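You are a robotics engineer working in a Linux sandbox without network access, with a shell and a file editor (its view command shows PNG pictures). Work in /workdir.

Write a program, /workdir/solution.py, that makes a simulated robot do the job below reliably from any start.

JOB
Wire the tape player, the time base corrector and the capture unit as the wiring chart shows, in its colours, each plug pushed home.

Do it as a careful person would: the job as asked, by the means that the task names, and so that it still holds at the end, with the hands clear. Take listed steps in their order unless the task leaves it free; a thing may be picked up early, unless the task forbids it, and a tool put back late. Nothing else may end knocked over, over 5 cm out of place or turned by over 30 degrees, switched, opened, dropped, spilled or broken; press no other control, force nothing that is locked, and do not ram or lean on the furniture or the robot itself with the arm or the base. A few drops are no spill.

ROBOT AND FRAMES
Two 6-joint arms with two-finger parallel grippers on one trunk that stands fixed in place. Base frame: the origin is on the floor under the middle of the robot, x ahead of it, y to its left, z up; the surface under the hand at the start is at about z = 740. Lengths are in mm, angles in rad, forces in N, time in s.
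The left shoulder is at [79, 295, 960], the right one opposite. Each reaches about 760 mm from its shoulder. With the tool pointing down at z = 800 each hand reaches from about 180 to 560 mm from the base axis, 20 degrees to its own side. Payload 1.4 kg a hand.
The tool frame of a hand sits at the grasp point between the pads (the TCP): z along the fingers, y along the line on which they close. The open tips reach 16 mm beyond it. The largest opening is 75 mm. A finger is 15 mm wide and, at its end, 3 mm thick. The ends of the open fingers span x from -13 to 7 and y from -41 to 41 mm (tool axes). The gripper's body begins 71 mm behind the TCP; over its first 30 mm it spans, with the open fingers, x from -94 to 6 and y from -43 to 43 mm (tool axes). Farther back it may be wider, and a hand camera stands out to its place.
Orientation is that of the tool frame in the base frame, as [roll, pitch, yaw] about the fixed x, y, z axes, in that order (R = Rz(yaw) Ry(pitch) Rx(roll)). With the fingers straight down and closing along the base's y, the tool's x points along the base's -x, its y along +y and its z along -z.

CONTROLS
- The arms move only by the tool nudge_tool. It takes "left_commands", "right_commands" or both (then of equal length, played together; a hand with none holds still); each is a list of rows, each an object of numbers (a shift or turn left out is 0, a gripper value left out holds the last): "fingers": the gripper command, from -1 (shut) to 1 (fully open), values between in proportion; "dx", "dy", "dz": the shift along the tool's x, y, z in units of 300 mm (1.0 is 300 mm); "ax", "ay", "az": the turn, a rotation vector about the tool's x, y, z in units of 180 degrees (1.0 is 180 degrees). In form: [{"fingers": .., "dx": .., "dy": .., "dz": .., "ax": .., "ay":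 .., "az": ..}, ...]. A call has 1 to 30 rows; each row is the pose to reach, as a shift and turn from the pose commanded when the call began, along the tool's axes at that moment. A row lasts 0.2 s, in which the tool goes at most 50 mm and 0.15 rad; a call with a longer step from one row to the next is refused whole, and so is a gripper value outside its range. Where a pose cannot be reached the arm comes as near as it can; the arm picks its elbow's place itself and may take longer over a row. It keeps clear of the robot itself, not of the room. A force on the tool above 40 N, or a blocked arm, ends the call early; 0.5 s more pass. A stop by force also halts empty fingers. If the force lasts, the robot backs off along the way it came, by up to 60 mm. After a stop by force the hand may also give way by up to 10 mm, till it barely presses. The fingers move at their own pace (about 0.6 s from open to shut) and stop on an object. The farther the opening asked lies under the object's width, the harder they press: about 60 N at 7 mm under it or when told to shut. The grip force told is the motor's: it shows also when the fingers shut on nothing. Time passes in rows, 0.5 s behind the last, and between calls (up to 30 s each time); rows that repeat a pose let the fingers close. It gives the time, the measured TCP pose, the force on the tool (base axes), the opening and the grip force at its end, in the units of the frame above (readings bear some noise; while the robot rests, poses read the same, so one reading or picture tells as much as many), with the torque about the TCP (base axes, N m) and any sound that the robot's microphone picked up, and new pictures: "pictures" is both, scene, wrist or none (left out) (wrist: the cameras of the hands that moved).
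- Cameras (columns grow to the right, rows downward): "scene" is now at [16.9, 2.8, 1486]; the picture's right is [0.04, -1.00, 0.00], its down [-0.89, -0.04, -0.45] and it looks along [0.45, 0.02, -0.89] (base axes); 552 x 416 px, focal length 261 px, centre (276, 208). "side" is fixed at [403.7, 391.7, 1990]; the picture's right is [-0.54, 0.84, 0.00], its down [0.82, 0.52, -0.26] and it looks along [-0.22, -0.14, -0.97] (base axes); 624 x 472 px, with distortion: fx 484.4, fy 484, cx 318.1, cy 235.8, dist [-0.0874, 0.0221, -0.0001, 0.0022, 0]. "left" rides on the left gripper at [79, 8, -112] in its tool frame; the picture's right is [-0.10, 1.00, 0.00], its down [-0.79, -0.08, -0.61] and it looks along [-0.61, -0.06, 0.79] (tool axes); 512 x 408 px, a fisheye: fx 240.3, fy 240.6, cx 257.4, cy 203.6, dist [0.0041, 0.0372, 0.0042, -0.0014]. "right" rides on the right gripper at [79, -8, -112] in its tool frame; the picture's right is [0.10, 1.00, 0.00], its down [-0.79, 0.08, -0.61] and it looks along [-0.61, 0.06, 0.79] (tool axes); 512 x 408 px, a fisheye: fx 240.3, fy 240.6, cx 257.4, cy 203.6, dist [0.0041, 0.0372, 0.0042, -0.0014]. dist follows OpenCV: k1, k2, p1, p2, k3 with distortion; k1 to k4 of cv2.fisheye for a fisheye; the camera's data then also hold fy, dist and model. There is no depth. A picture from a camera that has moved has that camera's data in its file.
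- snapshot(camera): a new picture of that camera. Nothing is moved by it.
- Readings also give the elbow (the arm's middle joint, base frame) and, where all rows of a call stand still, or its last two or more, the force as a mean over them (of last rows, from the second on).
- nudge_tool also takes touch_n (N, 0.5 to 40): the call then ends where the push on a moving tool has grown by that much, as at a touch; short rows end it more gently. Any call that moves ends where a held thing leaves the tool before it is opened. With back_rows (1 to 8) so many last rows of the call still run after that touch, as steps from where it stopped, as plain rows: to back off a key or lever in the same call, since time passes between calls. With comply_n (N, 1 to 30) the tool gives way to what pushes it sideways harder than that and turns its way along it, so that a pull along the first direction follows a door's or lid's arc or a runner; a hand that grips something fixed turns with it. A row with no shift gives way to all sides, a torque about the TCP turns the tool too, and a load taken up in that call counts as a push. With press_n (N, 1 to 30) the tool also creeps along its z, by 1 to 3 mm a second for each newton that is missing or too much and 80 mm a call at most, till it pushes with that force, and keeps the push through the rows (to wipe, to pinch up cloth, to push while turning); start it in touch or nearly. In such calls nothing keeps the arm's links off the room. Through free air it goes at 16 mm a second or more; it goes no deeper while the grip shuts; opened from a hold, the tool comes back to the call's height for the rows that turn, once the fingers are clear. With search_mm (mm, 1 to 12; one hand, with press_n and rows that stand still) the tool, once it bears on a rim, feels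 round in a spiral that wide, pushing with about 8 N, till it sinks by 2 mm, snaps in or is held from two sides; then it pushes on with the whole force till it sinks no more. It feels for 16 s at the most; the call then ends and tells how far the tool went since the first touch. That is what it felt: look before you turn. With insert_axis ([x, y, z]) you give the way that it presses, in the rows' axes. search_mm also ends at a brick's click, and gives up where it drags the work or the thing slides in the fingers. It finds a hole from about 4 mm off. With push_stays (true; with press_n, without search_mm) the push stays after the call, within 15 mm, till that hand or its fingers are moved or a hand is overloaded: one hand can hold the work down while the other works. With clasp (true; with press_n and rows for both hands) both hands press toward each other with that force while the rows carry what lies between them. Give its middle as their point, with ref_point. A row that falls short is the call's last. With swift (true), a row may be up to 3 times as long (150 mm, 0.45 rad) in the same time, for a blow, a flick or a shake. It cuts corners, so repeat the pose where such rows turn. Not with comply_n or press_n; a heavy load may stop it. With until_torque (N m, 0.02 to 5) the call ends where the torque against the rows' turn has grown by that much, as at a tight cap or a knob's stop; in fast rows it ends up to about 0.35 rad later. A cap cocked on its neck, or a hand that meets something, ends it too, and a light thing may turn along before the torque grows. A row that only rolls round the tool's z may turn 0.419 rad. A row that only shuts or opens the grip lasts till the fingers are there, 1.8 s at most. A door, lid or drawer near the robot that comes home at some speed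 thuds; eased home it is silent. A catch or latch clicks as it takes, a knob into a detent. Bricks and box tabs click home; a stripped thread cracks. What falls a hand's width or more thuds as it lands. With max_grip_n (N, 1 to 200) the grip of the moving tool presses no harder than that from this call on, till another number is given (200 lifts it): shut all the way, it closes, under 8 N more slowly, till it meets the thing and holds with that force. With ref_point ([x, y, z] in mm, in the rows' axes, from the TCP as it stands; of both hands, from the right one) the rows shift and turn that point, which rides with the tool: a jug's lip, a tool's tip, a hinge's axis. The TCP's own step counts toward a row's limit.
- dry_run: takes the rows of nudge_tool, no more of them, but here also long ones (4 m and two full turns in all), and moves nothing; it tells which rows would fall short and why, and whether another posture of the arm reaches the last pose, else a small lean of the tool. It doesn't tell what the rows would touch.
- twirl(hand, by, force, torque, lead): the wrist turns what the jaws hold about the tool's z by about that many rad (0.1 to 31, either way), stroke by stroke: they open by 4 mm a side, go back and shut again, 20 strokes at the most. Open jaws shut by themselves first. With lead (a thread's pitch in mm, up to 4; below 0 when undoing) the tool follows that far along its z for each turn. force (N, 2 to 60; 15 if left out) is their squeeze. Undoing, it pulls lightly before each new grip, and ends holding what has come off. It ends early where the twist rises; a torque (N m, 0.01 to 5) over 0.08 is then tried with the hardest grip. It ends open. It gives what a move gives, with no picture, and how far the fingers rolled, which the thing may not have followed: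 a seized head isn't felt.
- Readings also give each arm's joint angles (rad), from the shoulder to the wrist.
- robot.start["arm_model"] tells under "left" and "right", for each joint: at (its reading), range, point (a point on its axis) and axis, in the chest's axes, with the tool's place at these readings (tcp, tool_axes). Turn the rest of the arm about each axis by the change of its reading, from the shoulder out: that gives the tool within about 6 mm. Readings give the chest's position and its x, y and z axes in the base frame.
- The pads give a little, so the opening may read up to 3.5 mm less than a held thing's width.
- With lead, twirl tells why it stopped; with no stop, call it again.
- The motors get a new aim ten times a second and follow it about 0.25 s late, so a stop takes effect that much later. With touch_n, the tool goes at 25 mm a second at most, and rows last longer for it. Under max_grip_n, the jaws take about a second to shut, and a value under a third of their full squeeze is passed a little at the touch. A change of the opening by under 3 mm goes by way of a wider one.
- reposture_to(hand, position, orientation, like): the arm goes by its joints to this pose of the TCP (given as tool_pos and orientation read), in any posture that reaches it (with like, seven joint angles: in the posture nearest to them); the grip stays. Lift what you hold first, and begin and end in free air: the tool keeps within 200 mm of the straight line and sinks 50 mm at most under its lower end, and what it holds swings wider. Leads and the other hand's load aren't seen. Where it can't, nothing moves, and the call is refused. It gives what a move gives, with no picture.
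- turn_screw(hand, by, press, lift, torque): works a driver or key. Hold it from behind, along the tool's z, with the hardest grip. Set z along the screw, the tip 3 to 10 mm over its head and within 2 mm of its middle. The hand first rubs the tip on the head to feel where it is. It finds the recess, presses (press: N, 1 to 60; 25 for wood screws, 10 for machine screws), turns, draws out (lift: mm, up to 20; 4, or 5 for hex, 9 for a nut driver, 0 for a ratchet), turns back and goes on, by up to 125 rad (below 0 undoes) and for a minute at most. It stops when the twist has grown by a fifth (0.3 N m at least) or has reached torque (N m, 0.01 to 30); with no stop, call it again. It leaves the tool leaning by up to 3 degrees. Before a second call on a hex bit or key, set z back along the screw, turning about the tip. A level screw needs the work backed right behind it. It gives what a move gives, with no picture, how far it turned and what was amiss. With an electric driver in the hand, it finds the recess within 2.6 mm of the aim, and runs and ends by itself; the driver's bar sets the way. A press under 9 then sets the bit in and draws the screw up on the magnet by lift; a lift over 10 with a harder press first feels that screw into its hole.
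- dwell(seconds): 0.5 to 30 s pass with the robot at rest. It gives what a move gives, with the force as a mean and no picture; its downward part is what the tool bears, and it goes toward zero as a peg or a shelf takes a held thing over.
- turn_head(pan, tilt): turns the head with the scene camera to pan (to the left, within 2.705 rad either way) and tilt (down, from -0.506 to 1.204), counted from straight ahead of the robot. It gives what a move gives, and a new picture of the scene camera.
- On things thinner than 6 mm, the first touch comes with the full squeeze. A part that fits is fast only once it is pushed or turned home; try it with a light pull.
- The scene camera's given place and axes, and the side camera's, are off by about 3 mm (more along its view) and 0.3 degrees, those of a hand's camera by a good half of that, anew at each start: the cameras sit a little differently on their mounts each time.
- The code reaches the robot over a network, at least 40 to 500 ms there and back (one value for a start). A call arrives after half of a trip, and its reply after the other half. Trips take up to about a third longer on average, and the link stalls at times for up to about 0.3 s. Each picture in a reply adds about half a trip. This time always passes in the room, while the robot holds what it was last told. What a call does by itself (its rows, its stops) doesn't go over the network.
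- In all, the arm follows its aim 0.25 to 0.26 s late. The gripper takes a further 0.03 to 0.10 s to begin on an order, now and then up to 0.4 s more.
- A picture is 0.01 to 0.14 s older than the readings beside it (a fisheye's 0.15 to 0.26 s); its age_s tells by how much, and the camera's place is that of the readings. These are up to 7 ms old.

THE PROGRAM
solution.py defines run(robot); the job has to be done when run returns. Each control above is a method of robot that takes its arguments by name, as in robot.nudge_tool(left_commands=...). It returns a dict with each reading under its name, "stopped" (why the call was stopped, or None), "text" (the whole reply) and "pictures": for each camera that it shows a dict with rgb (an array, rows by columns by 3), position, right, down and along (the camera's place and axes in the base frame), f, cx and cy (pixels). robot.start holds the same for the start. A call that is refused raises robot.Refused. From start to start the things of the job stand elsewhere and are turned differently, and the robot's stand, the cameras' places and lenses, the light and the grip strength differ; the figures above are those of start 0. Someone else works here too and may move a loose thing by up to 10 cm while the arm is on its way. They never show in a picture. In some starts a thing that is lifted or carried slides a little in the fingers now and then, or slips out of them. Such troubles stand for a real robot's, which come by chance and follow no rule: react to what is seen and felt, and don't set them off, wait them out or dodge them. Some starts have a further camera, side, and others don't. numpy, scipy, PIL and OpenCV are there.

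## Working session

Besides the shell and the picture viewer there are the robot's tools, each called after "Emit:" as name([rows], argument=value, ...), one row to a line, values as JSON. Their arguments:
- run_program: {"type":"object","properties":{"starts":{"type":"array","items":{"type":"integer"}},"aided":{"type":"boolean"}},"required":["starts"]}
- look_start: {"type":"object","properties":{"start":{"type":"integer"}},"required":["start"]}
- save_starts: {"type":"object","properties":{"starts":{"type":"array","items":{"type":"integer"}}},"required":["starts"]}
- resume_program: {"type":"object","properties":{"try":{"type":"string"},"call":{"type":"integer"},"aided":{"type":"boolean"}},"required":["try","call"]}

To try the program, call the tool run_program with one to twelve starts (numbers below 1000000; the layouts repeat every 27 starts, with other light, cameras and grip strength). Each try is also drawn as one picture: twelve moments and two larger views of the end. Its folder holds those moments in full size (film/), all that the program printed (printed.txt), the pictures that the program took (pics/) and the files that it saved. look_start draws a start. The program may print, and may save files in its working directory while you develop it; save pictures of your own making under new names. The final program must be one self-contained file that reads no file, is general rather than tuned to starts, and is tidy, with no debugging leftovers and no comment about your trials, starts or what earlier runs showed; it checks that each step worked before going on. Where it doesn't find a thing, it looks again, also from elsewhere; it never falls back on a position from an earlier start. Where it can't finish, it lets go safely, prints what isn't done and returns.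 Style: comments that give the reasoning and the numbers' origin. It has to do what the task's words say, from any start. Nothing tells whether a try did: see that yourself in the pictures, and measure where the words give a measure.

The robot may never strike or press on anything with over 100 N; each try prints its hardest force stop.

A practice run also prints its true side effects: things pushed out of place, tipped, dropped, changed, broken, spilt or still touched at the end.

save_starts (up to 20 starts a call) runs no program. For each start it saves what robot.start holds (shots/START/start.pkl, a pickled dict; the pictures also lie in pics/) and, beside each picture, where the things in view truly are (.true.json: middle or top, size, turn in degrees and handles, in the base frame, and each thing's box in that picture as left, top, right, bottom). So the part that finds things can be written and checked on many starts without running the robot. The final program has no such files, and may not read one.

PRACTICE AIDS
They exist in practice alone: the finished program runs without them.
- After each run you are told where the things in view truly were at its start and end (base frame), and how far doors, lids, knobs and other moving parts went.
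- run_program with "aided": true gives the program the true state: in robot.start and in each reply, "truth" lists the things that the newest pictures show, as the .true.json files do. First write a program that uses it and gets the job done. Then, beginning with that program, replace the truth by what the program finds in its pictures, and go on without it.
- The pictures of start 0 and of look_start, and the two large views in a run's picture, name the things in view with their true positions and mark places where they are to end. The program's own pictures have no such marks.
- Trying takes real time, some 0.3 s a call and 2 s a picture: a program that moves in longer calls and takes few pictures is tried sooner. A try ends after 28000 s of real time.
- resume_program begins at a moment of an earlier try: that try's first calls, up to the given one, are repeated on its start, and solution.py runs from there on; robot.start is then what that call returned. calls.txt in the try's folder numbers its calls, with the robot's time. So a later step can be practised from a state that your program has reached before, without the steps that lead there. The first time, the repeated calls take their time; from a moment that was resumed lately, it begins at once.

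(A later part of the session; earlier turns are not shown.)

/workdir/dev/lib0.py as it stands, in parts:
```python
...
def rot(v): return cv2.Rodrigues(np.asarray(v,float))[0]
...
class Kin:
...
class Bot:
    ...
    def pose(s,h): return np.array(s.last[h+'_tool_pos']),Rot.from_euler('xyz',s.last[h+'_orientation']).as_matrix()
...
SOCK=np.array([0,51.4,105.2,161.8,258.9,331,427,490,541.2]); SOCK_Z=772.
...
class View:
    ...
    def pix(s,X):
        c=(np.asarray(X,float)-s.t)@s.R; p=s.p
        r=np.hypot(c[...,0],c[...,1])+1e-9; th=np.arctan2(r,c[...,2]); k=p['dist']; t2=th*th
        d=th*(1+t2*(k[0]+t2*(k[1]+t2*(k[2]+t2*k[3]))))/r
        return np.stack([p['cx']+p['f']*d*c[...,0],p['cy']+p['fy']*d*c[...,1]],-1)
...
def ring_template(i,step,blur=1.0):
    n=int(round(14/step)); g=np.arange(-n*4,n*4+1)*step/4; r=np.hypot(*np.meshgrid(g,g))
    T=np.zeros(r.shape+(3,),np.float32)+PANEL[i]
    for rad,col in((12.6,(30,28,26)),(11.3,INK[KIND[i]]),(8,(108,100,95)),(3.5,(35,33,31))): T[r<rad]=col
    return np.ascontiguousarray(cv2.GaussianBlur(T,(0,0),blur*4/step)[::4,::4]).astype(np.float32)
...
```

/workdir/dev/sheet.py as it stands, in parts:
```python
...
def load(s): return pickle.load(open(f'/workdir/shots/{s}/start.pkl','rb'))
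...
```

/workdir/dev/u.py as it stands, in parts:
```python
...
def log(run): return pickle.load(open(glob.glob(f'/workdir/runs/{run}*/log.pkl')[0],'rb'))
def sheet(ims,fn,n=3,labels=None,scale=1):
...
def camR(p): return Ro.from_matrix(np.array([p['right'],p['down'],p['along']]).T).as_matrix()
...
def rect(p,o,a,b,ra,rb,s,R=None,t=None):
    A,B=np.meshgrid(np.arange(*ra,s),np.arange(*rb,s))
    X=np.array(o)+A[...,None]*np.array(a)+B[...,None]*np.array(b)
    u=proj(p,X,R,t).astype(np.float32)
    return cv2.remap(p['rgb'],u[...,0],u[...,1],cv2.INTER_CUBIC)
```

Emit:
run_program(starts=[0,1,14,17])

```text
start 0: the program ran to its end; ended at 85 s after 29 calls; force stops 0; side effects: none; picture: runs/005_start0/film.png
truly, at the start (base frame, mm): white lead middle [275.0, 184.0, 744.0]; white plug middle [213.0, 368.0, 747.0], turned 13.0 degrees; white plug middle [255.0, 374.0, 747.0], turned 14.0 degrees; red lead middle [344.0, 38.0, 743.0]; red plug middle [286.0, -145.0, 747.0], turned -12.0 degrees; red plug middle [327.0, -155.0, 747.0], turned 162.0 degrees; yellow lead middle [315.0, 137.0, 743.0]; yellow plug middle [303.0, 267.0, 747.0], turned -2.0 degrees; yellow plug middle [340.0, 249.0, 747.0], turned -166.0 degrees; yellow lead middle [296.0, -243.0, 743.0]; yellow plug middle [312.0, -365.0, 747.0], turned 28.0 degrees; yellow plug middle [352.0, -353.0, 747.0], turned -171.0 degrees
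truly, at the end (base frame, mm): white lead middle [275.0, 184.0, 744.0]; white plug middle [213.0, 368.0, 747.0], turned 13.0 degrees; white plug middle [255.0, 374.0, 747.0], turned 14.0 degrees; red lead middle [344.0, 38.0, 743.0]; red plug middle [286.0, -145.0, 747.0], turned -12.0 degrees; red plug middle [327.0, -155.0, 747.0], turned 162.0 degrees; yellow lead middle [315.0, 137.0, 743.0]; yellow plug middle [303.0, 267.0, 747.0], turned -2.0 degrees; yellow plug middle [340.0, 249.0, 747.0], turned -166.0 degrees; yellow lead middle [296.0, -243.0, 743.0]; yellow plug middle [312.0, -365.0, 747.0], turned 28.0 degrees; yellow plug middle [352.0, -353.0, 747.0], turned -171.0 degrees; wiring chart middle [330.0, 689.0, 873.0], turned -77.0 degrees
ft t 22.6 cmd [367.3  47.6 785. ] err [-0.8 -1.2  7.2] [-1.3 -0.7 -1. ] F [-1.1, 2.6, 1.0] w 14.6 None
9 left t 24.8 cmd [369.3 -32.4 785. ] err [-1.1 -0.4  6.5] [-1.3 -0.3 -1. ] F [-0.6, 3.8, -0.3] w 14.6 None
skip [307.78809408  26.07313715 860.        ]
10 left t 27.9 cmd [345.8 107.  910. ] err [ -2.3   2.5 -13.7] [1.8 0.8 1.1] F [-0.4, 0.0, -0.4] w 14.6 None
skip [303.5538567 196.0203973 870.       ]
11 left t 31.0 cmd [320.8 306.5 870. ] err [-0.9  0.7 -1.8] [0.8 1.7 1.2] F [2.5, 0.3, 0.2] w 14.6 None
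skip [301.31220161 285.9924762  850.        ]
skip [303.80292948 186.02349964 810.        ]
12 left t 35.3 cmd [326.3  86.6 840. ] err [-0.6  0.5  2.3] [-1.3 -0.4 -0.7] F [-1.4, 2.0, 0.3] w 14.6 None
13 left t 39.4 cmd [334.3 166.8 800. ] err [-2.9  1.5 -4.6] [0.9 1.4 1.1] F [2.3, -1.6, -0.6] w 14.6 None
14 left t 42.2 cmd [363.  217.5 785. ] err [-8.5 -1.  -0.9] [ 0.1  1.1 -1.8] F [-2.4, -1.0, 1.2] w 14.6 None
15 left t 45.3 cmd [300. 330. 990.] err [-2.1 -1.7 -0.9] [ 1.1 -1.1  0.7] F [-2.5, -0.8, -1.8] w 14.6 None
16 right t 48.6 cmd [ 373.  -182.4  785. ] err [4.5 3.1 5.1] [0.4 0.1 0.7] F [0.4, -0.9, 1.3] w 15.2 None
17 right t 51.2 cmd [370.  -62.4 785. ] err [1.2 1.1 3.5] [ 1.  -0.4  0.8] F [-1.5, -1.3, 0.5] w 15.2 None
18 right t 53.7 cmd [367.3  47.6 785. ] err [0.1 1.5 6.5] [ 1.3 -0.1  0.9] F [-0.8, -2.3, 0.5] w 15.2 None
19 right t 55.9 cmd [365.3 127.5 785. ] err [-0.1  1.4  8.5] [1.2 0.  1. ] F [-1.3, -3.8, 1.1] w 15.2 None
skip [306.79180293  66.06072777 860.        ]
20 right t 59.0 cmd [348.8 -12.9 910. ] err [ -2.1  -0.3 -16.6] [-1.9  0.4 -0.7] F [0.3, 0.5, -1.2] w 15.2 None
21 right t 61.5 cmd [ 311.  -103.9  870. ] err [-1.5  2.5 -4.2] [-0.8  1.2 -0.7] F [1.3, 2.1, 0.6] w 15.2 None
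22 right t 64.0 cmd [ 333.8 -213.4  870. ] err [ 1.4 -2.3 -3.3] [-0.7  0.1 -1. ] F [-1.1, 0.7, -1.4] w 15.2 None
23 right t 68.4 cmd [ 313.3 -193.9  850. ] err [-2.1 -0.4 -0.9] [0.7 0.1 0.4] F [-1.6, -2.2, -0.5] w 15.2 None
24 right t 70.9 cmd [310.8 -93.9 810. ] err [-1.4  1.6  0.8] [1.1 0.3 0.7] F [-0.9, -2.2, 0.6] w 15.2 None
25 right t 73.3 cmd [328.3   6.6 840. ] err [7.3 1.3 5.1] [ 0.6 -1.5 -1. ] F [-2.3, -1.8, 0.3] w 15.2 None
26 right t 77.5 cmd [340.3 -73.1 800. ] err [-1.  -1.8 -6.3] [-1.4  1.3 -0.7] F [1.0, 1.8, -1.7] w 15.2 None
27 right t 80.3 cmd [ 371.5 -122.4  785. ] err [-1.8  4.1  5.1] [ 0.7 -0.4  1.8] F [-1.0, -1.3, 0.7] w 15.2 None
28 right t 83.8 cmd [ 300. -330.  990.] err [ 2.5  1.2 -1.5] [-0.8 -0.9 -0.6] F [-2.4, 1.2, 0.0] w 15.2 None

start 1: the program ran to its end; ended at 96 s after 34 calls; force stops 0; side effects: none; picture: runs/005_start1/film.png
truly, at the start (base frame, mm): white lead middle [395.0, 85.0, 743.0]; white plug middle [323.0, 261.0, 747.0], turned -166.0 degrees; white plug middle [363.0, 278.0, 747.0], turned -164.0 degrees; red lead middle [452.0, -186.0, 745.0]; red plug middle [454.0, -374.0, 747.0], turned -175.0 degrees; red plug middle [492.0, -378.0, 747.0], turned -176.0 degrees; yellow lead middle [508.0, 123.0, 743.0]; yellow plug middle [482.0, 233.0, 747.0], turned -175.0 degrees; yellow plug middle [522.0, 247.0, 747.0], turned 37.0 degrees; yellow lead middle [422.0, -248.0, 743.0]; yellow plug middle [332.0, -335.0, 747.0], turned 142.0 degrees; yellow plug middle [370.0, -359.0, 747.0], turned 150.0 degrees; wiring chart middle [434.0, 634.0, 873.0], turned -78.0 degrees
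truly, at the end (base frame, mm): white lead middle [395.0, 85.0, 743.0]; white plug middle [323.0, 261.0, 747.0], turned -166.0 degrees; white plug middle [363.0, 278.0, 747.0], turned -164.0 degrees; red lead middle [452.0, -186.0, 745.0]; red plug middle [454.0, -374.0, 747.0], turned -175.0 degrees; red plug middle [492.0, -378.0, 747.0], turned -176.0 degrees; yellow lead middle [508.0, 123.0, 743.0]; yellow plug middle [482.0, 233.0, 747.0], turned -175.0 degrees; yellow plug middle [522.0, 247.0, 747.0], turned 37.0 degrees; yellow lead middle [422.0, -248.0, 743.0]; yellow plug middle [332.0, -335.0, 747.0], turned 142.0 degrees; yellow plug middle [370.0, -359.0, 747.0], turned 150.0 degrees; wiring chart middle [434.0, 634.0, 873.0], turned -78.0 degrees
7  61.4 910. ] err [2.  2.2 6.3] [ 0.2 -1.9  0.9] F [-5.3, 2.6, -1.2] w 15.2 None
12 left t 32.5 cmd [410.7 152.3 870. ] err [-2.9  1.1 -7. ] [1.4 1.3 0.9] F [1.0, -1.7, -0.4] w 15.2 None
13 left t 34.9 cmd [433.2 261.8 870. ] err [-0.8  1.4  3.3] [ 0.9 -1.3  1. ] F [-2.5, -0.8, -0.3] w 15.2 None
14 left t 39.4 cmd [412.7 242.3 850. ] err [-1.7  0.3  1.2] [-0.9 -0.3 -0.7] F [-3.4, 1.4, -0.4] w 15.2 None
15 left t 41.8 cmd [410.5 142.3 810. ] err [-1.7 -1.6  3.5] [-1.7  0.1 -0.5] F [-2.6, 1.4, 0.1] w 15.2 None
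16 left t 44.2 cmd [428.3  41.9 840. ] err [6.5 3.6 8.2] [-0.4 -2.4  1.3] F [-2.3, 2.8, 0.6] w 15.2 None
17 left t 48.3 cmd [440.1 121.6 800. ] err [ -3.7   2.6 -10.6] [1.4 1.6 1.2] F [2.3, -1.6, -0.7] w 15.2 None
18 left t 51.2 cmd [471.2 171.  785. ] err [-5.7 -5.9  3.8] [-0.5 -0.1 -2. ] F [-2.7, 1.0, 0.7] w 15.2 None
19 left t 54.6 cmd [300. 330. 990.] err [ 1.3  0.9 -9.2] [1.  1.1 0.9] F [-0.1, -0.1, -1.2] w 15.2 None
20 right t 58.1 cmd [ 462.3 -228.9  785. ] err [3.7 1.2 8.7] [ 0.4 -0.3  1.1] F [0.7, -0.5, 0.9] w 15.1 None
21 right t 60.7 cmd [ 465. -109.  785.] err [0.8 1.8 7.7] [ 1.  -0.8  1.2] F [-3.1, -2.3, 0.6] w 15.1 None
22 right t 63.1 cmd [467.4   1.  785. ] err [0.4 3.1 8.5] [ 1.1 -0.4  1.2] F [-1.6, -2.6, 0.6] w 15.1 None
23 right t 65.4 cmd [469.2  81.  785. ] err [ 0.4  3.8 10.4] [ 1.3 -0.2  1.2] F [-3.1, -4.2, -0.3] w 15.1 None
24 right t 67.8 cmd [407.9  22.3 860. ] err [ 6.1  3.4 -7.1] [-1.  -1.1  0.6] F [2.5, 3.3, -0.9] w 15.1 None
25 right t 70.2 cmd [446.1 -58.5 910. ] err [ 2.5 -1.   5.1] [-0.2 -1.7 -0.8] F [-3.8, -2.4, -0.1] w 15.1 None
26 right t 72.7 cmd [ 404.1 -147.6  870. ] err [-1.4 -1.  -6.7] [-1.6  1.4 -0.8] F [2.5, 1.4, -0.2] w 15.1 None
27 right t 75.1 cmd [ 421.7 -258.   870. ] err [-1.2 -1.   0.9] [-0.8 -0.9 -0.9] F [-2.9, 0.5, -0.5] w 15.1 None
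28 right t 79.6 cmd [ 402.1 -237.6  850. ] err [-1.9 -0.4  1.3] [ 1.3 -0.3  0.3] F [-2.4, -1.8, -0.5] w 15.1 None
29 right t 82.0 cmd [ 404.3 -137.6  810. ] err [-2.1  0.9  2.6] [ 1.3 -0.3  0.5] F [-2.7, -2.1, -0.2] w 15.1 None
30 right t 84.4 cmd [426.5 -38.1 840. ] err [ 4.9 -4.1  7.8] [ 0.  -2.2 -1.3] F [-2.9, -2.1, -0.6] w 15.1 None
31 right t 88.4 cmd [ 434.8 -118.3  800. ] err [ -3.7  -1.  -10.5] [-1.6  1.9 -1.1] F [2.1, 2.0, -1.1] w 15.1 None
32 right t 91.3 cmd [ 463.6 -168.9  785. ] err [-4.3  6.4  4.2] [ 0.8 -0.2  1.8] F [-3.3, -1.0, 1.9] w 15.1 None
33 right t 94.9 cmd [ 300. -330.  990.] err [  0.8  -0.1 -11. ] [-1.1  1.4 -0.5] F [-0.1, 0.8, -1.8] w 15.1 None

start 14: the program ran to its end; ended at 91 s after 34 calls; force stops 0; side effects: none; picture: runs/005_start14/film.png
truly, at the start (base frame, mm): white lead middle [372.0, 37.0, 742.0]; white plug middle [270.0, 201.0, 747.0], turned -166.0 degrees; white plug middle [308.0, 220.0, 747.0], turned -161.0 degrees; red lead middle [413.0, -202.0, 744.0]; red plug middle [397.0, -383.0, 747.0], turned -10.0 degrees; red plug middle [437.0, -395.0, 747.0], turned 163.0 degrees; yellow lead middle [459.0, 182.0, 743.0]; yellow plug middle [430.0, 301.0, 747.0], turned 21.0 degrees; yellow plug middle [472.0, 304.0, 747.0], turned 175.0 degrees; yellow lead middle [436.0, -346.0, 743.0]; yellow plug middle [393.0, -462.0, 747.0], turned -3.0 degrees; yellow plug middle [434.0, -470.0, 747.0], turned 163.0 degrees
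truly, at the end (base frame, mm): white lead middle [372.0, 37.0, 742.0]; white plug middle [270.0, 201.0, 747.0], turned -166.0 degrees; white plug middle [308.0, 220.0, 747.0], turned -161.0 degrees; red lead middle [413.0, -202.0, 744.0]; red plug middle [397.0, -383.0, 747.0], turned -10.0 degrees; red plug middle [437.0, -395.0, 747.0], turned 163.0 degrees; yellow lead middle [459.0, 182.0, 743.0]; yellow plug middle [430.0, 301.0, 747.0], turned 21.0 degrees; yellow plug middle [472.0, 304.0, 747.0], turned 175.0 degrees; yellow lead middle [436.0, -346.0, 743.0]; yellow plug middle [393.0, -462.0, 747.0], turned -3.0 degrees; yellow plug middle [434.0, -470.0, 747.0], turned 163.0 degrees; wiring chart middle [383.0, 603.0, 873.0], turned -79.0 degrees
396.1  11.5 910. ] err [0.2 0.6 1.8] [-0.  -1.   0.9] F [-1.9, 2.4, -1.6] w 15.2 None
12 left t 30.6 cmd [358.9 102.7 870. ] err [-1.6  1.5 -5.9] [1.4 1.6 0.7] F [1.5, -2.2, 0.5] w 15.2 None
13 left t 33.0 cmd [382.3 212.1 870. ] err [-4.1 -2.3 -7.1] [0.4 0.5 0.4] F [-1.8, -0.2, -1.7] w 15.2 None
14 left t 37.3 cmd [361.7 192.7 850. ] err [-1.9  1.2  0.4] [-0.7 -0.3 -0.3] F [-1.7, 2.4, -0.2] w 15.2 None
15 left t 39.7 cmd [358.6  92.7 810. ] err [-3.6 -0.5  1.8] [-1.2  0.2 -0.5] F [-0.6, 2.6, 0.1] w 15.2 None
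16 left t 42.0 cmd [375.5  -7.8 840. ] err [5.1 1.9 6. ] [-0.5 -1.7  1.1] F [-1.6, 2.7, 1.4] w 15.2 None
17 left t 46.0 cmd [388.   71.8 800. ] err [ -4.7   1.5 -10.1] [1.7 1.7 0.8] F [2.2, -2.1, -1.4] w 15.2 None
18 left t 48.7 cmd [419.5 120.9 785. ] err [-3.2 -4.4  3.9] [-0.6 -0.6 -1.5] F [-1.9, 1.1, 1.1] w 15.2 None
19 left t 52.0 cmd [300. 330. 990.] err [ 1.4  0.4 -6.6] [0.8 0.2 0.6] F [-0.3, -0.6, -1.0] w 15.2 None
20 right t 55.0 cmd [ 407.1 -278.9  785. ] err [ 3.1 -0.5  6.1] [ 0.4 -0.3  0.9] F [0.9, -0.7, 1.1] w 14.6 None
21 right t 57.6 cmd [ 410.9 -159.   785. ] err [-0.7  0.5  6. ] [ 0.9 -0.8  1. ] F [-2.2, -1.6, 1.2] w 14.6 None
22 right t 59.9 cmd [414.3 -49.  785. ] err [-0.5  1.3  6.4] [ 1.2 -0.6  1.1] F [-2.6, -1.8, 1.0] w 14.6 None
23 right t 62.0 cmd [416.7  30.9 785. ] err [-0.5  1.5  6.8] [ 1.3 -0.3  1. ] F [-2.1, -2.6, 0.4] w 14.6 None
24 right t 64.4 cmd [354.9 -27.2 860. ] err [ 7.5  4.  -5.1] [-0.7 -1.2  0.4] F [2.3, 3.0, -0.5] w 14.6 None
25 right t 66.7 cmd [ 392.4 -108.4  910. ] err [ 1.2 -0.8  2.4] [-0.2 -1.8 -0.6] F [-1.7, -1.6, -0.1] w 14.6 None
26 right t 69.0 cmd [ 349.6 -197.1  870. ] err [-3.  -1.2 -6.2] [-1.3  1.5 -0.7] F [2.5, 1.1, 0.5] w 14.6 None
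27 right t 71.3 cmd [ 366.2 -307.7  870. ] err [-2.  -0.5  1.4] [-0.8 -0.7 -0.9] F [-3.1, 0.9, -0.1] w 14.6 None
28 right t 75.7 cmd [ 346.9 -287.1  850. ] err [ 0.1 -0.3  1. ] [ 0.9 -0.9  0.3] F [-2.1, -1.2, 0.0] w 14.6 None
29 right t 78.0 cmd [ 350.  -187.1  810. ] err [-3.8  0.4  1.9] [ 1.5 -0.   0.5] F [-1.6, -2.6, -0.4] w 14.6 None
30 right t 80.4 cmd [373.  -87.8 840. ] err [ 4.3 -4.3  4.4] [ 0.1 -1.7 -1.2] F [-2.6, -1.9, -0.5] w 14.6 None
31 right t 84.3 cmd [ 380.6 -168.1  800. ] err [-4.1 -0.5 -6.3] [-1.1  1.5 -1. ] F [2.3, 0.6, -1.1] w 14.6 None
32 right t 87.0 cmd [ 409. -219.  785.] err [-6.4  3.7  2. ] [0.4 0.4 1.8] F [-1.9, -0.6, 0.5] w 14.6 None
33 right t 90.0 cmd [ 300. -330.  990.] err [ 0.4 -0.2 -6.1] [-1.1  0.1 -0.6] F [-0.4, 1.0, -1.3] w 14.6 None

start 17: the program ran to its end; ended at 81 s after 26 calls; force stops 0; side effects: none; picture: runs/005_start17/film.png
truly, at the start (base frame, mm): white lead middle [284.0, -13.0, 742.0]; white plug middle [215.0, 168.0, 747.0], turned -172.0 degrees; white plug middle [256.0, 179.0, 747.0], turned -170.0 degrees; red lead middle [339.0, -327.0, 742.0]; red plug middle [426.0, -500.0, 747.0], turned 175.0 degrees; red plug middle [461.0, -477.0, 747.0], turned -151.0 degrees; yellow lead middle [353.0, 128.0, 743.0]; yellow plug middle [319.0, 246.0, 747.0], turned 24.0 degrees; yellow plug middle [361.0, 251.0, 747.0], turned 178.0 degrees; yellow lead middle [232.0, -353.0, 743.0]; yellow plug middle [288.0, -463.0, 747.0], turned 44.0 degrees; yellow plug middle [322.0, -438.0, 747.0], turned -150.0 degrees
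truly, at the end (base frame, mm): white lead middle [284.0, -13.0, 742.0]; white plug middle [215.0, 168.0, 747.0], turned -172.0 degrees; white plug middle [256.0, 179.0, 747.0], turned -170.0 degrees; red lead middle [339.0, -327.0, 742.0]; red plug middle [426.0, -500.0, 747.0], turned 175.0 degrees; red plug middle [461.0, -477.0, 747.0], turned -151.0 degrees; yellow lead middle [353.0, 128.0, 743.0]; yellow plug middle [319.0, 246.0, 747.0], turned 24.0 degrees; yellow plug middle [361.0, 251.0, 747.0], turned 178.0 degrees; yellow lead middle [232.0, -353.0, 743.0]; yellow plug middle [288.0, -463.0, 747.0], turned 44.0 degrees; yellow plug middle [322.0, -438.0, 747.0], turned -150.0 degrees; wiring chart middle [325.0, 526.0, 873.0], turned -78.0 degrees
 [-0.9, -0.5, 1.9] w 14.9 None
7 left t 20.6 cmd [359.3   7.9 785. ] err [ 1.7 -3.5  7.1] [-1.6 -0.4 -1. ] F [-0.9, 2.6, 0.4] w 14.9 None
8 left t 23.2 cmd [ 361.8 -102.   785. ] err [-0.9 -3.4  7.9] [-1.7 -0.2 -1. ] F [-0.6, 3.6, 0.7] w 14.9 None
9 left t 25.6 cmd [ 363.6 -182.   785. ] err [-1.7 -5.3  9.9] [-1.7  0.1 -1. ] F [-2.6, 5.4, 0.0] w 14.9 None
skip [ 302.25738971 -123.40045844  860.        ]
10 left t 28.8 cmd [340.4 -42.5 910. ] err [  3.   -4.4 -13.5] [ 1.  -0.5  0.6] F [2.4, -2.8, 0.7] w 14.9 None
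skip [298.3790079   46.55529508 870.        ]
11 left t 32.0 cmd [315.9 157.  870. ] err [-1.2  3.8 -4.1] [1.8 1.4 0.8] F [2.5, -0.6, -0.1] w 14.9 None
skip [296.32574694 136.53187047 850.        ]
skip [298.60714801  36.55789782 810.        ]
12 left t 36.4 cmd [320.9 -63.  840. ] err [-0.3 -3.4  7. ] [-2.2 -0.1 -0.6] F [-1.5, 2.7, 0.0] w 14.9 None
13 left t 40.6 cmd [329.1  17.2 800. ] err [ -3.5   4.1 -10.9] [2.3 1.3 0.9] F [-0.4, -1.3, -1.1] w 14.9 None
14 left t 43.6 cmd [357.9  67.9 785. ] err [-2.2 -5.8  4.4] [-1.3 -0.5 -1.8] F [-0.9, 1.9, 0.7] w 14.9 None
15 left t 47.5 cmd [300. 330. 990.] err [ 2.4  1.8 -3.7] [ 1.2 -1.3  0.9] F [-1.7, -1.3, -1.0] w 14.9 None
16 right t 50.6 cmd [ 367. -332.  785.] err [ 1.9 -0.6  4.7] [-0.4  0.3 -1. ] F [-0.2, 0.9, 1.8] w 15.2 None
17 right t 53.5 cmd [ 364.3 -212.   785. ] err [-1.   1.3  3.9] [ 0.7 -0.7  1.1] F [-1.6, 0.0, 0.3] w 15.2 None
18 right t 56.2 cmd [ 361.8 -102.   785. ] err [0.9 2.6 4.5] [ 1.2 -0.6  1.1] F [-1.7, -2.4, 1.2] w 15.2 None
19 right t 58.6 cmd [360.  -22.1 785. ] err [1.4 3.1 5.5] [ 1.4 -0.3  1. ] F [-1.3, -2.3, 1.3] w 15.2 None
skip [301.34482928 -83.41086938 860.        ]
20 right t 61.8 cmd [ 343.2 -162.5  910. ] err [ -0.7  -1.6 -13. ] [-1.2  0.5 -0.9] F [1.4, 0.6, -2.1] w 15.2 None
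skip [ 305.22321109 -253.3666229   870.        ]
21 right t 65.0 cmd [ 327.7 -362.9  870. ] err [ 0.7 -2.   6.3] [-1.  -0.6 -1.3] F [0.7, -0.3, 0.8] w 15.2 None
skip [ 307.27647205 -343.34319829  850.        ]
skip [ 304.99507099 -243.36922563  810.        ]
22 right t 69.3 cmd [ 322.7 -142.9  840. ] err [-0.   1.9  0.9] [ 1.3 -0.3  0.8] F [-1.1, -0.7, -0.1] w 15.2 None
23 right t 73.6 cmd [ 334.5 -222.7  800. ] err [1.7 0.4 3.6] [-0.5  0.1 -1.2] F [-0.2, 0.6, 0.9] w 15.2 None
24 right t 76.6 cmd [ 365.7 -272.   785. ] err [-10.7   3.1  -1.6] [0.4 1.5 1.9] F [-1.2, -0.6, 0.7] w 15.2 None
25 right t 79.7 cmd [ 300. -330.  990.] err [ 1.1 -0.5 -0.9] [-0.7 -1.7 -0.8] F [-0.7, -0.2, -1.4] w 15.2 None
```

```bash
cd /workdir; ls -l --time-style=full-iso runs/*/log.pkl; for d in runs/*/printed.txt; do grep -E '^\[\[|skip' $d; done
```

```text
-rw-r--r-- 1 agent agent 15575687 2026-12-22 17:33:55.663176480 +0000 runs/004_start0/log.pkl
-rw-r--r-- 1 agent agent 17318507 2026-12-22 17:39:30.419161447 +0000 runs/005_start0/log.pkl
-rw-r--r-- 1 agent agent 20463136 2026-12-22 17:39:37.351161135 +0000 runs/005_start1/log.pkl
-rw-r--r-- 1 agent agent 20463170 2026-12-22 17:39:40.583160990 +0000 runs/005_start14/log.pkl
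-rw-r--r-- 1 agent agent 15428411 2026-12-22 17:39:22.479971661 +0000 runs/005_start17/log.pkl
[[0, 1, 2, 3, 4, 5, 7], [0, 1, 2, 3, 4, 5]] [ 4.37249618e+02  4.93048787e+01  2.49098548e-02  1.96687698e-02
skip [307.78809408  26.07313715 860.        ]
skip [303.5538567 196.0203973 870.       ]
skip [301.31220161 285.9924762  850.        ]
skip [303.80292948 186.02349964 810.        ]
skip [306.79180293  66.06072777 860.        ]
[[0, 1, 2, 3, 4, 5, 6, 7, 8], [0, 1, 2, 3, 4, 5, 6, 7]] [ 5.37389495e+02 -5.34949642e-01 -2.21336105e-02 -2.59096645e-02
[[0, 1, 2, 3, 4, 5, 6], [0, 1, 2, 3, 4, 5]] [ 4.84236442e+02 -5.12147037e+01 -3.10015712e-02 -2.80434486e-02
[[2, 3, 4, 5, 6, 7], [0, 2, 3, 4, 5, 6, 7, 8]] [ 4.31767274e+02 -1.00439843e+02  2.28159901e-02  4.89525708e-02
skip [ 302.25738971 -123.40045844  860.        ]
skip [298.3790079   46.55529508 870.        ]
skip [296.32574694 136.53187047 850.        ]
skip [298.60714801  36.55789782 810.        ]
skip [301.34482928 -83.41086938 860.        ]
skip [ 305.22321109 -253.3666229   870.        ]
skip [ 307.27647205 -343.34319829  850.        ]
skip [ 304.99507099 -243.36922563  810.        ]
```

```bash
cd /workdir
cd dev; python3 -c "
from u import *
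from lib0 import *
L=log('005_start1/'[:-1]+'/..'[:0]) if 0 else pickle.load(open('../runs/005_start1/log.pkl','rb'))
out=[]
for h in ['left','right']:
    E=[e for e in L if e.get('hand')==h and h in e.get('pictures',{})]
    for e in E[:2]:
        p=e['pictures'][h]; R=Ro.from_euler('xyz',e[h+'_orientation']).as_matrix(); t=np.array(e[h+'_tool_pos'])
        print(h,R.T@(p['position']-t),(R.T@camR(p)).T.round(4).tolist(),e[h+'_gripper_width'])
    S=np.array([e['pictures'][h]['rgb'] for e in E[1:]]); m=np.percentile(S,80,axis=0).astype(np.uint8)
    p=dict(p); p['rgb']=m
    im=rect(p,t+R@[5,0,0],R[:,1],-R[:,2],(-70,70),(-25,140),.25)
    for z in range(-140,26,10): cv2.line(im,(0,int((-z+25)*4)),(12 if z else 560,int((-z+25)*4)),(0,255,0),1)
    for y in range(-70,70,10): cv2.line(im,((y+70)*4,0),((y+70)*4,12 if y else 660),(0,255,0),1)
    out+=[im,m]
sheet(out,'a.png',4)
"

```

```text
left [  79.14    7.89 -111.52] [[-0.0978, 0.9952, -0.0018], [-0.7865, -0.0784, -0.6127], [-0.6099, -0.0585, 0.7903]] 75.1
left [  79.44    7.75 -111.76] [[-0.0978, 0.9952, 0.0], [-0.787, -0.0773, -0.6121], [-0.6092, -0.0599, 0.7907]] 15.2
right [  79.33   -6.96 -112.7 ] [[0.097, 0.9953, -0.0002], [-0.7866, 0.0765, -0.6127], [-0.6098, 0.0596, 0.7903]] 75.1
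right [  79.16   -6.95 -112.95] [[0.0967, 0.9953, -0.002], [-0.7874, 0.0753, -0.6118], [-0.6088, 0.0607, 0.791]] 15.1
```

View /workdir/dev/v/a.png

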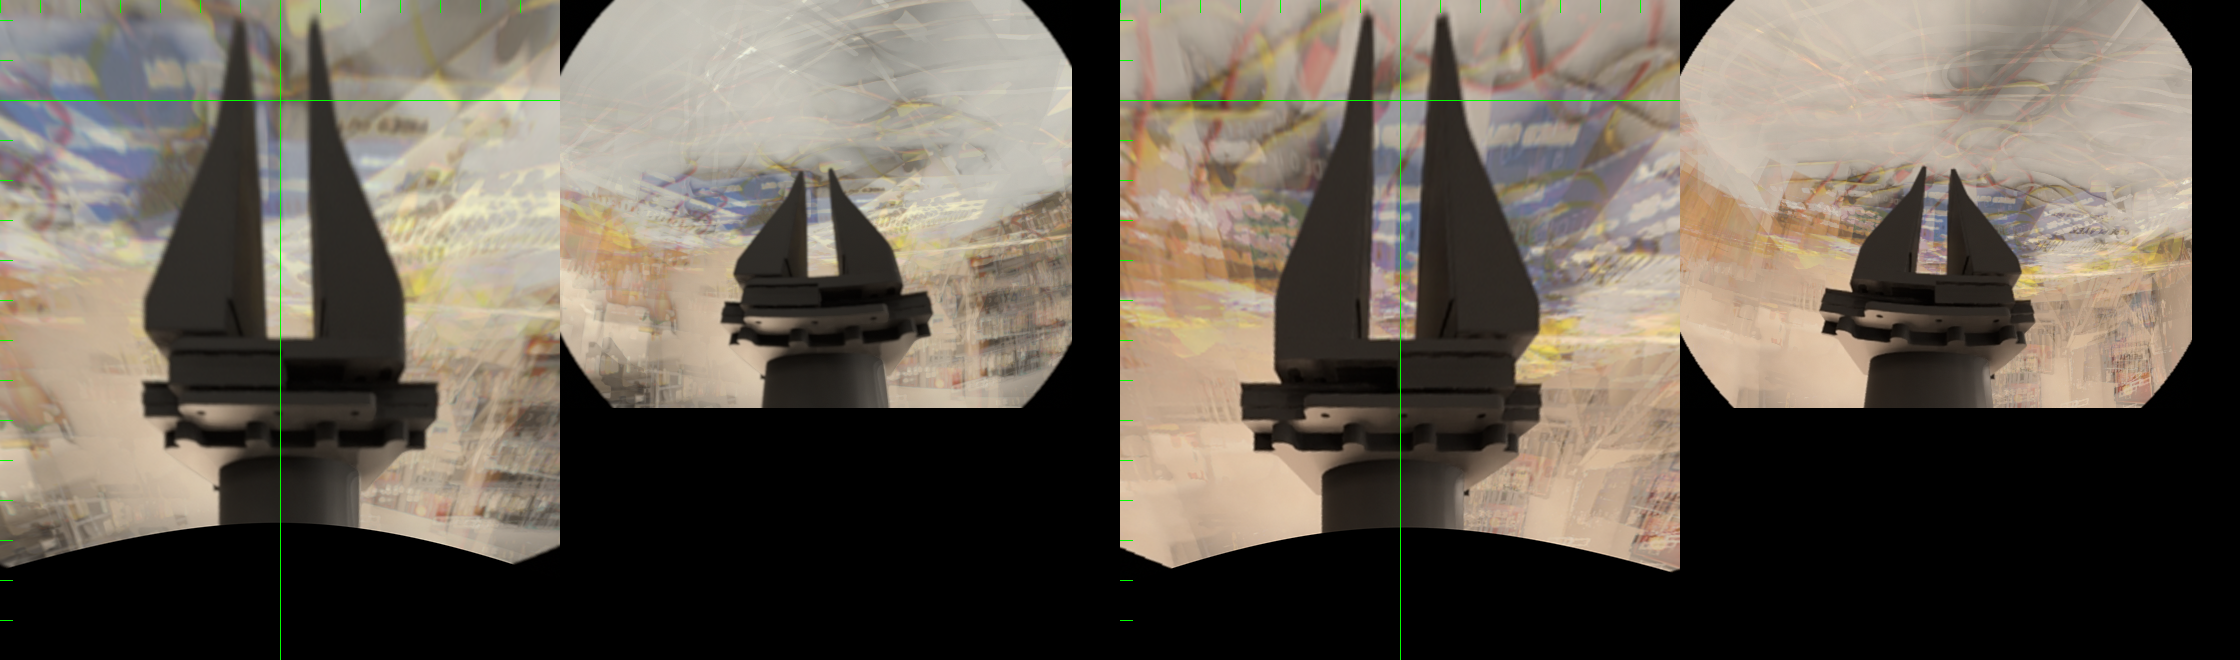

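```bash
cd /workdir/dev; cat > ba1.py <<'E'
from u import *
from lib0 import *
from scipy.sparse import lil_matrix
def hand_mask(v,e,h):
    R=Ro.from_euler('xyz',e[h+'_orientation']).as_matrix(); t=np.array(e[h+'_tool_pos']); w=e[h+'_gripper_width']/2
    m=np.zeros(v.rgb.shape[:2],np.uint8); cv2.circle(m,(257,204),270,1,-1)
    for sg in(-1,1):
        P=np.array([[5,w-2,23],[5,w+6,23],[5,w+8,-5],[5,w+18,-28],[5,w+28,-50],[5,w+28,-75],[5,-1,-75],[5,-1,-57],[5,w*.45-2,-57],[5,w*.7-2,-15]])*[1,sg,1]
        cv2.fillPoly(m,[v.pix(t+P@R.T).round().astype(np.int32)],0)
    m[285:,130:400]=0
    return m
def frame(x): return np.array([x[0]-270*np.sin(x[2]),x[1]+270*np.cos(x[2]),SOCK_Z]),np.array([np.sin(x[2]),-np.cos(x[2]),0])
S0,S1,Z0,Z1=-60,610,-70,45
def flat(v,x,step,m=0):
    o,a=frame(x); A,B=np.meshgrid(np.arange(S0-m,S1+m+1e-6,step),np.arange(Z0-m,Z1+m+1e-6,step))
    X=o+A[...,None]*a+B[...,None]*[0,0,-1]; u=v.pix(X).astype(np.float32)
    res=np.linalg.norm(np.gradient(u,axis=1),axis=2)/step
    return cv2.remap(v.rgb,u[...,0],u[...,1],cv2.INTER_CUBIC).astype(np.float32),cv2.remap(v.mask,u[...,0],u[...,1],cv2.INTER_NEAREST)*res
def peak(m):
    _,sc,_,(a,b)=cv2.minMaxLoc(m)
    if not(0<a<m.shape[1]-1 and 0<b<m.shape[0]-1): return 0,0,0
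    f=lambda l,c,r:.5*(l-r)/(l-2*c+r-1e-9)
    return sc,a+f(*m[b,a-1:a+2]),b+f(*m[b-1:b+2,a])
def match(v,x,marks,rad,step,thr):
    im,ok=flat(v,x,step,rad); o,a=frame(x); out={}
    for k,(s,z,T) in marks.items():
        hh,ww=T.shape[0]//2,T.shape[1]//2; n=int(rad/step); c=int(round((s-S0+rad)/step)); r=int(round((z-Z0+rad)/step))
        sc,pa,pb=peak(cv2.matchTemplate(im[r-hh-n:r+hh+n+1,c-ww-n:c+ww+n+1],T,cv2.TM_CCOEFF_NORMED))
        c+=pa-n; r+=pb-n
        if sc>thr and ok[int(r)-hh:int(r)+hh+1,int(c)-ww:int(c)+ww+1].min()>0.3: out[k]=v.pix(o+a*(c*step+S0-rad)+[0,0,-(r*step+Z0-rad)])
    return out
def pnp(v,x,marks,m,sig):
    o,a=frame(x); X=np.array([o+a*marks[k][0]+[0,0,-marks[k][1]] for k in m]); U=np.array(list(m.values()))
    def f(e):
        v.R=rot(e[:3])@v.R0; v.t=v.t0+e[3:]
        return np.r_[(v.pix(X)-U).ravel()/.4,e/sig]
    r=least_squares(f,v.e,loss='soft_l1',x_scale='jac'); f(r.x); v.e=r.x; return np.abs(r.fun[:-6]).mean()*.4
if __name__=='__main__':
    V=[]; rows={}
    for st in [0,1,14,17]:
        L=pickle.load(open(f'../runs/005_start{st}/log.pkl','rb')); x=L[0]['row']; rows[st]=x[:3]
        err={'left':x[3:9],'right':x[9:15]}
        for n,e in enumerate(L):
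            h=e.get('hand')
            if h not in e.get('pictures',{}): continue
            v=View(e['pictures'][h]); v.mask=hand_mask(v,e,h); v.R0,v.t0=v.R,v.t; v.e=err[h].copy(); v.R=rot(v.e[:3])@v.R0; v.st,v.h,v.n=st,h,n
            v.q=np.array(e[h+'_joint angles'])[J]; v.tcp=np.array(e[h+'_tool_pos']); v.Rt=Ro.from_euler('xyz',e[h+'_orientation']).as_matrix(); v.kin=Kin(L[0],h); v.F=e[h+'_contact_force']; v.cmd=e['cmd']
            marks={i:(SOCK[i],0,ring_template(i,1.0)) for i in range(9)}
            try:
                for rad in(22,22,6):
                    m=match(v,x,marks,rad,1.0,.7); r=pnp(v,x,marks,m,np.array([.06]*3+[8]*3))
            except Exception as ex: print(st,n,'fail'); continue
            if len(m)>=4 and r<1: V.append(v)
            else: print(st,n,len(m),r)
    def texture(step):
        F=[flat(v,rows[v.st],step) for v in V]
        W=np.array([np.where(k>.5,k**4,0) for _,k in F])[...,None]; I=np.array([f/np.median(f[k>0]+1,axis=0).mean()*0+f for f,k in F])
        return (I*W).sum(0)/(W.sum(0)+1e-6)
    T=texture(.5); sheet([np.clip(T*1.5,0,255).astype(np.uint8)],'a.png',1,scale=1.4)
    pickle.dump((V,rows),open('ba1.pkl','wb'))
E
python3 ba1.py
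```

```text
0 6 3 0.027775746776801686
0 11 1 0.004998046452286076
0 12 2 0.04123750722718711
0 13 2 0.015441700080003784
0 22 2 0.050464996914101334
0 23 3 0.04150528100327241
0 24 2 0.020429085085879706
0 25 2 0.019948782721751712
0 26 2 0.03711680997783873
1 13 1 0.00469342121164118
1 15 2 0.012149863449067766
1 16 3 0.021252401107299573
1 17 2 0.012478220214013902
1 27 2 0.022760280909935204
1 28 3 0.023824613475648942
1 29 2 0.012354407027011405
1 30 3 0.01689883633082682
1 31 2 0.0015322886055599838
14 13 2 0.06485767441778023
14 15 2 0.022343228424567485
14 16 3 0.018741957440165418
14 17 3 0.09428295701615734
14 20 3 0.034773896131037915
14 27 fail
14 28 3 0.038884711901815194
14 29 2 0.0252693733153464
14 30 3 0.025496703436895515
14 31 2 0.015699667260030026
17 6 3 0.02265324346294051
17 11 1 0.007435491202585354
17 12 2 0.04616738663293063
17 13 3 0.19425123264694832
17 16 3 0.011179858878861637
17 21 2 0.02828937886487637
17 22 2 0.010878605810134445
17 23 2 0.02091634375884155
```

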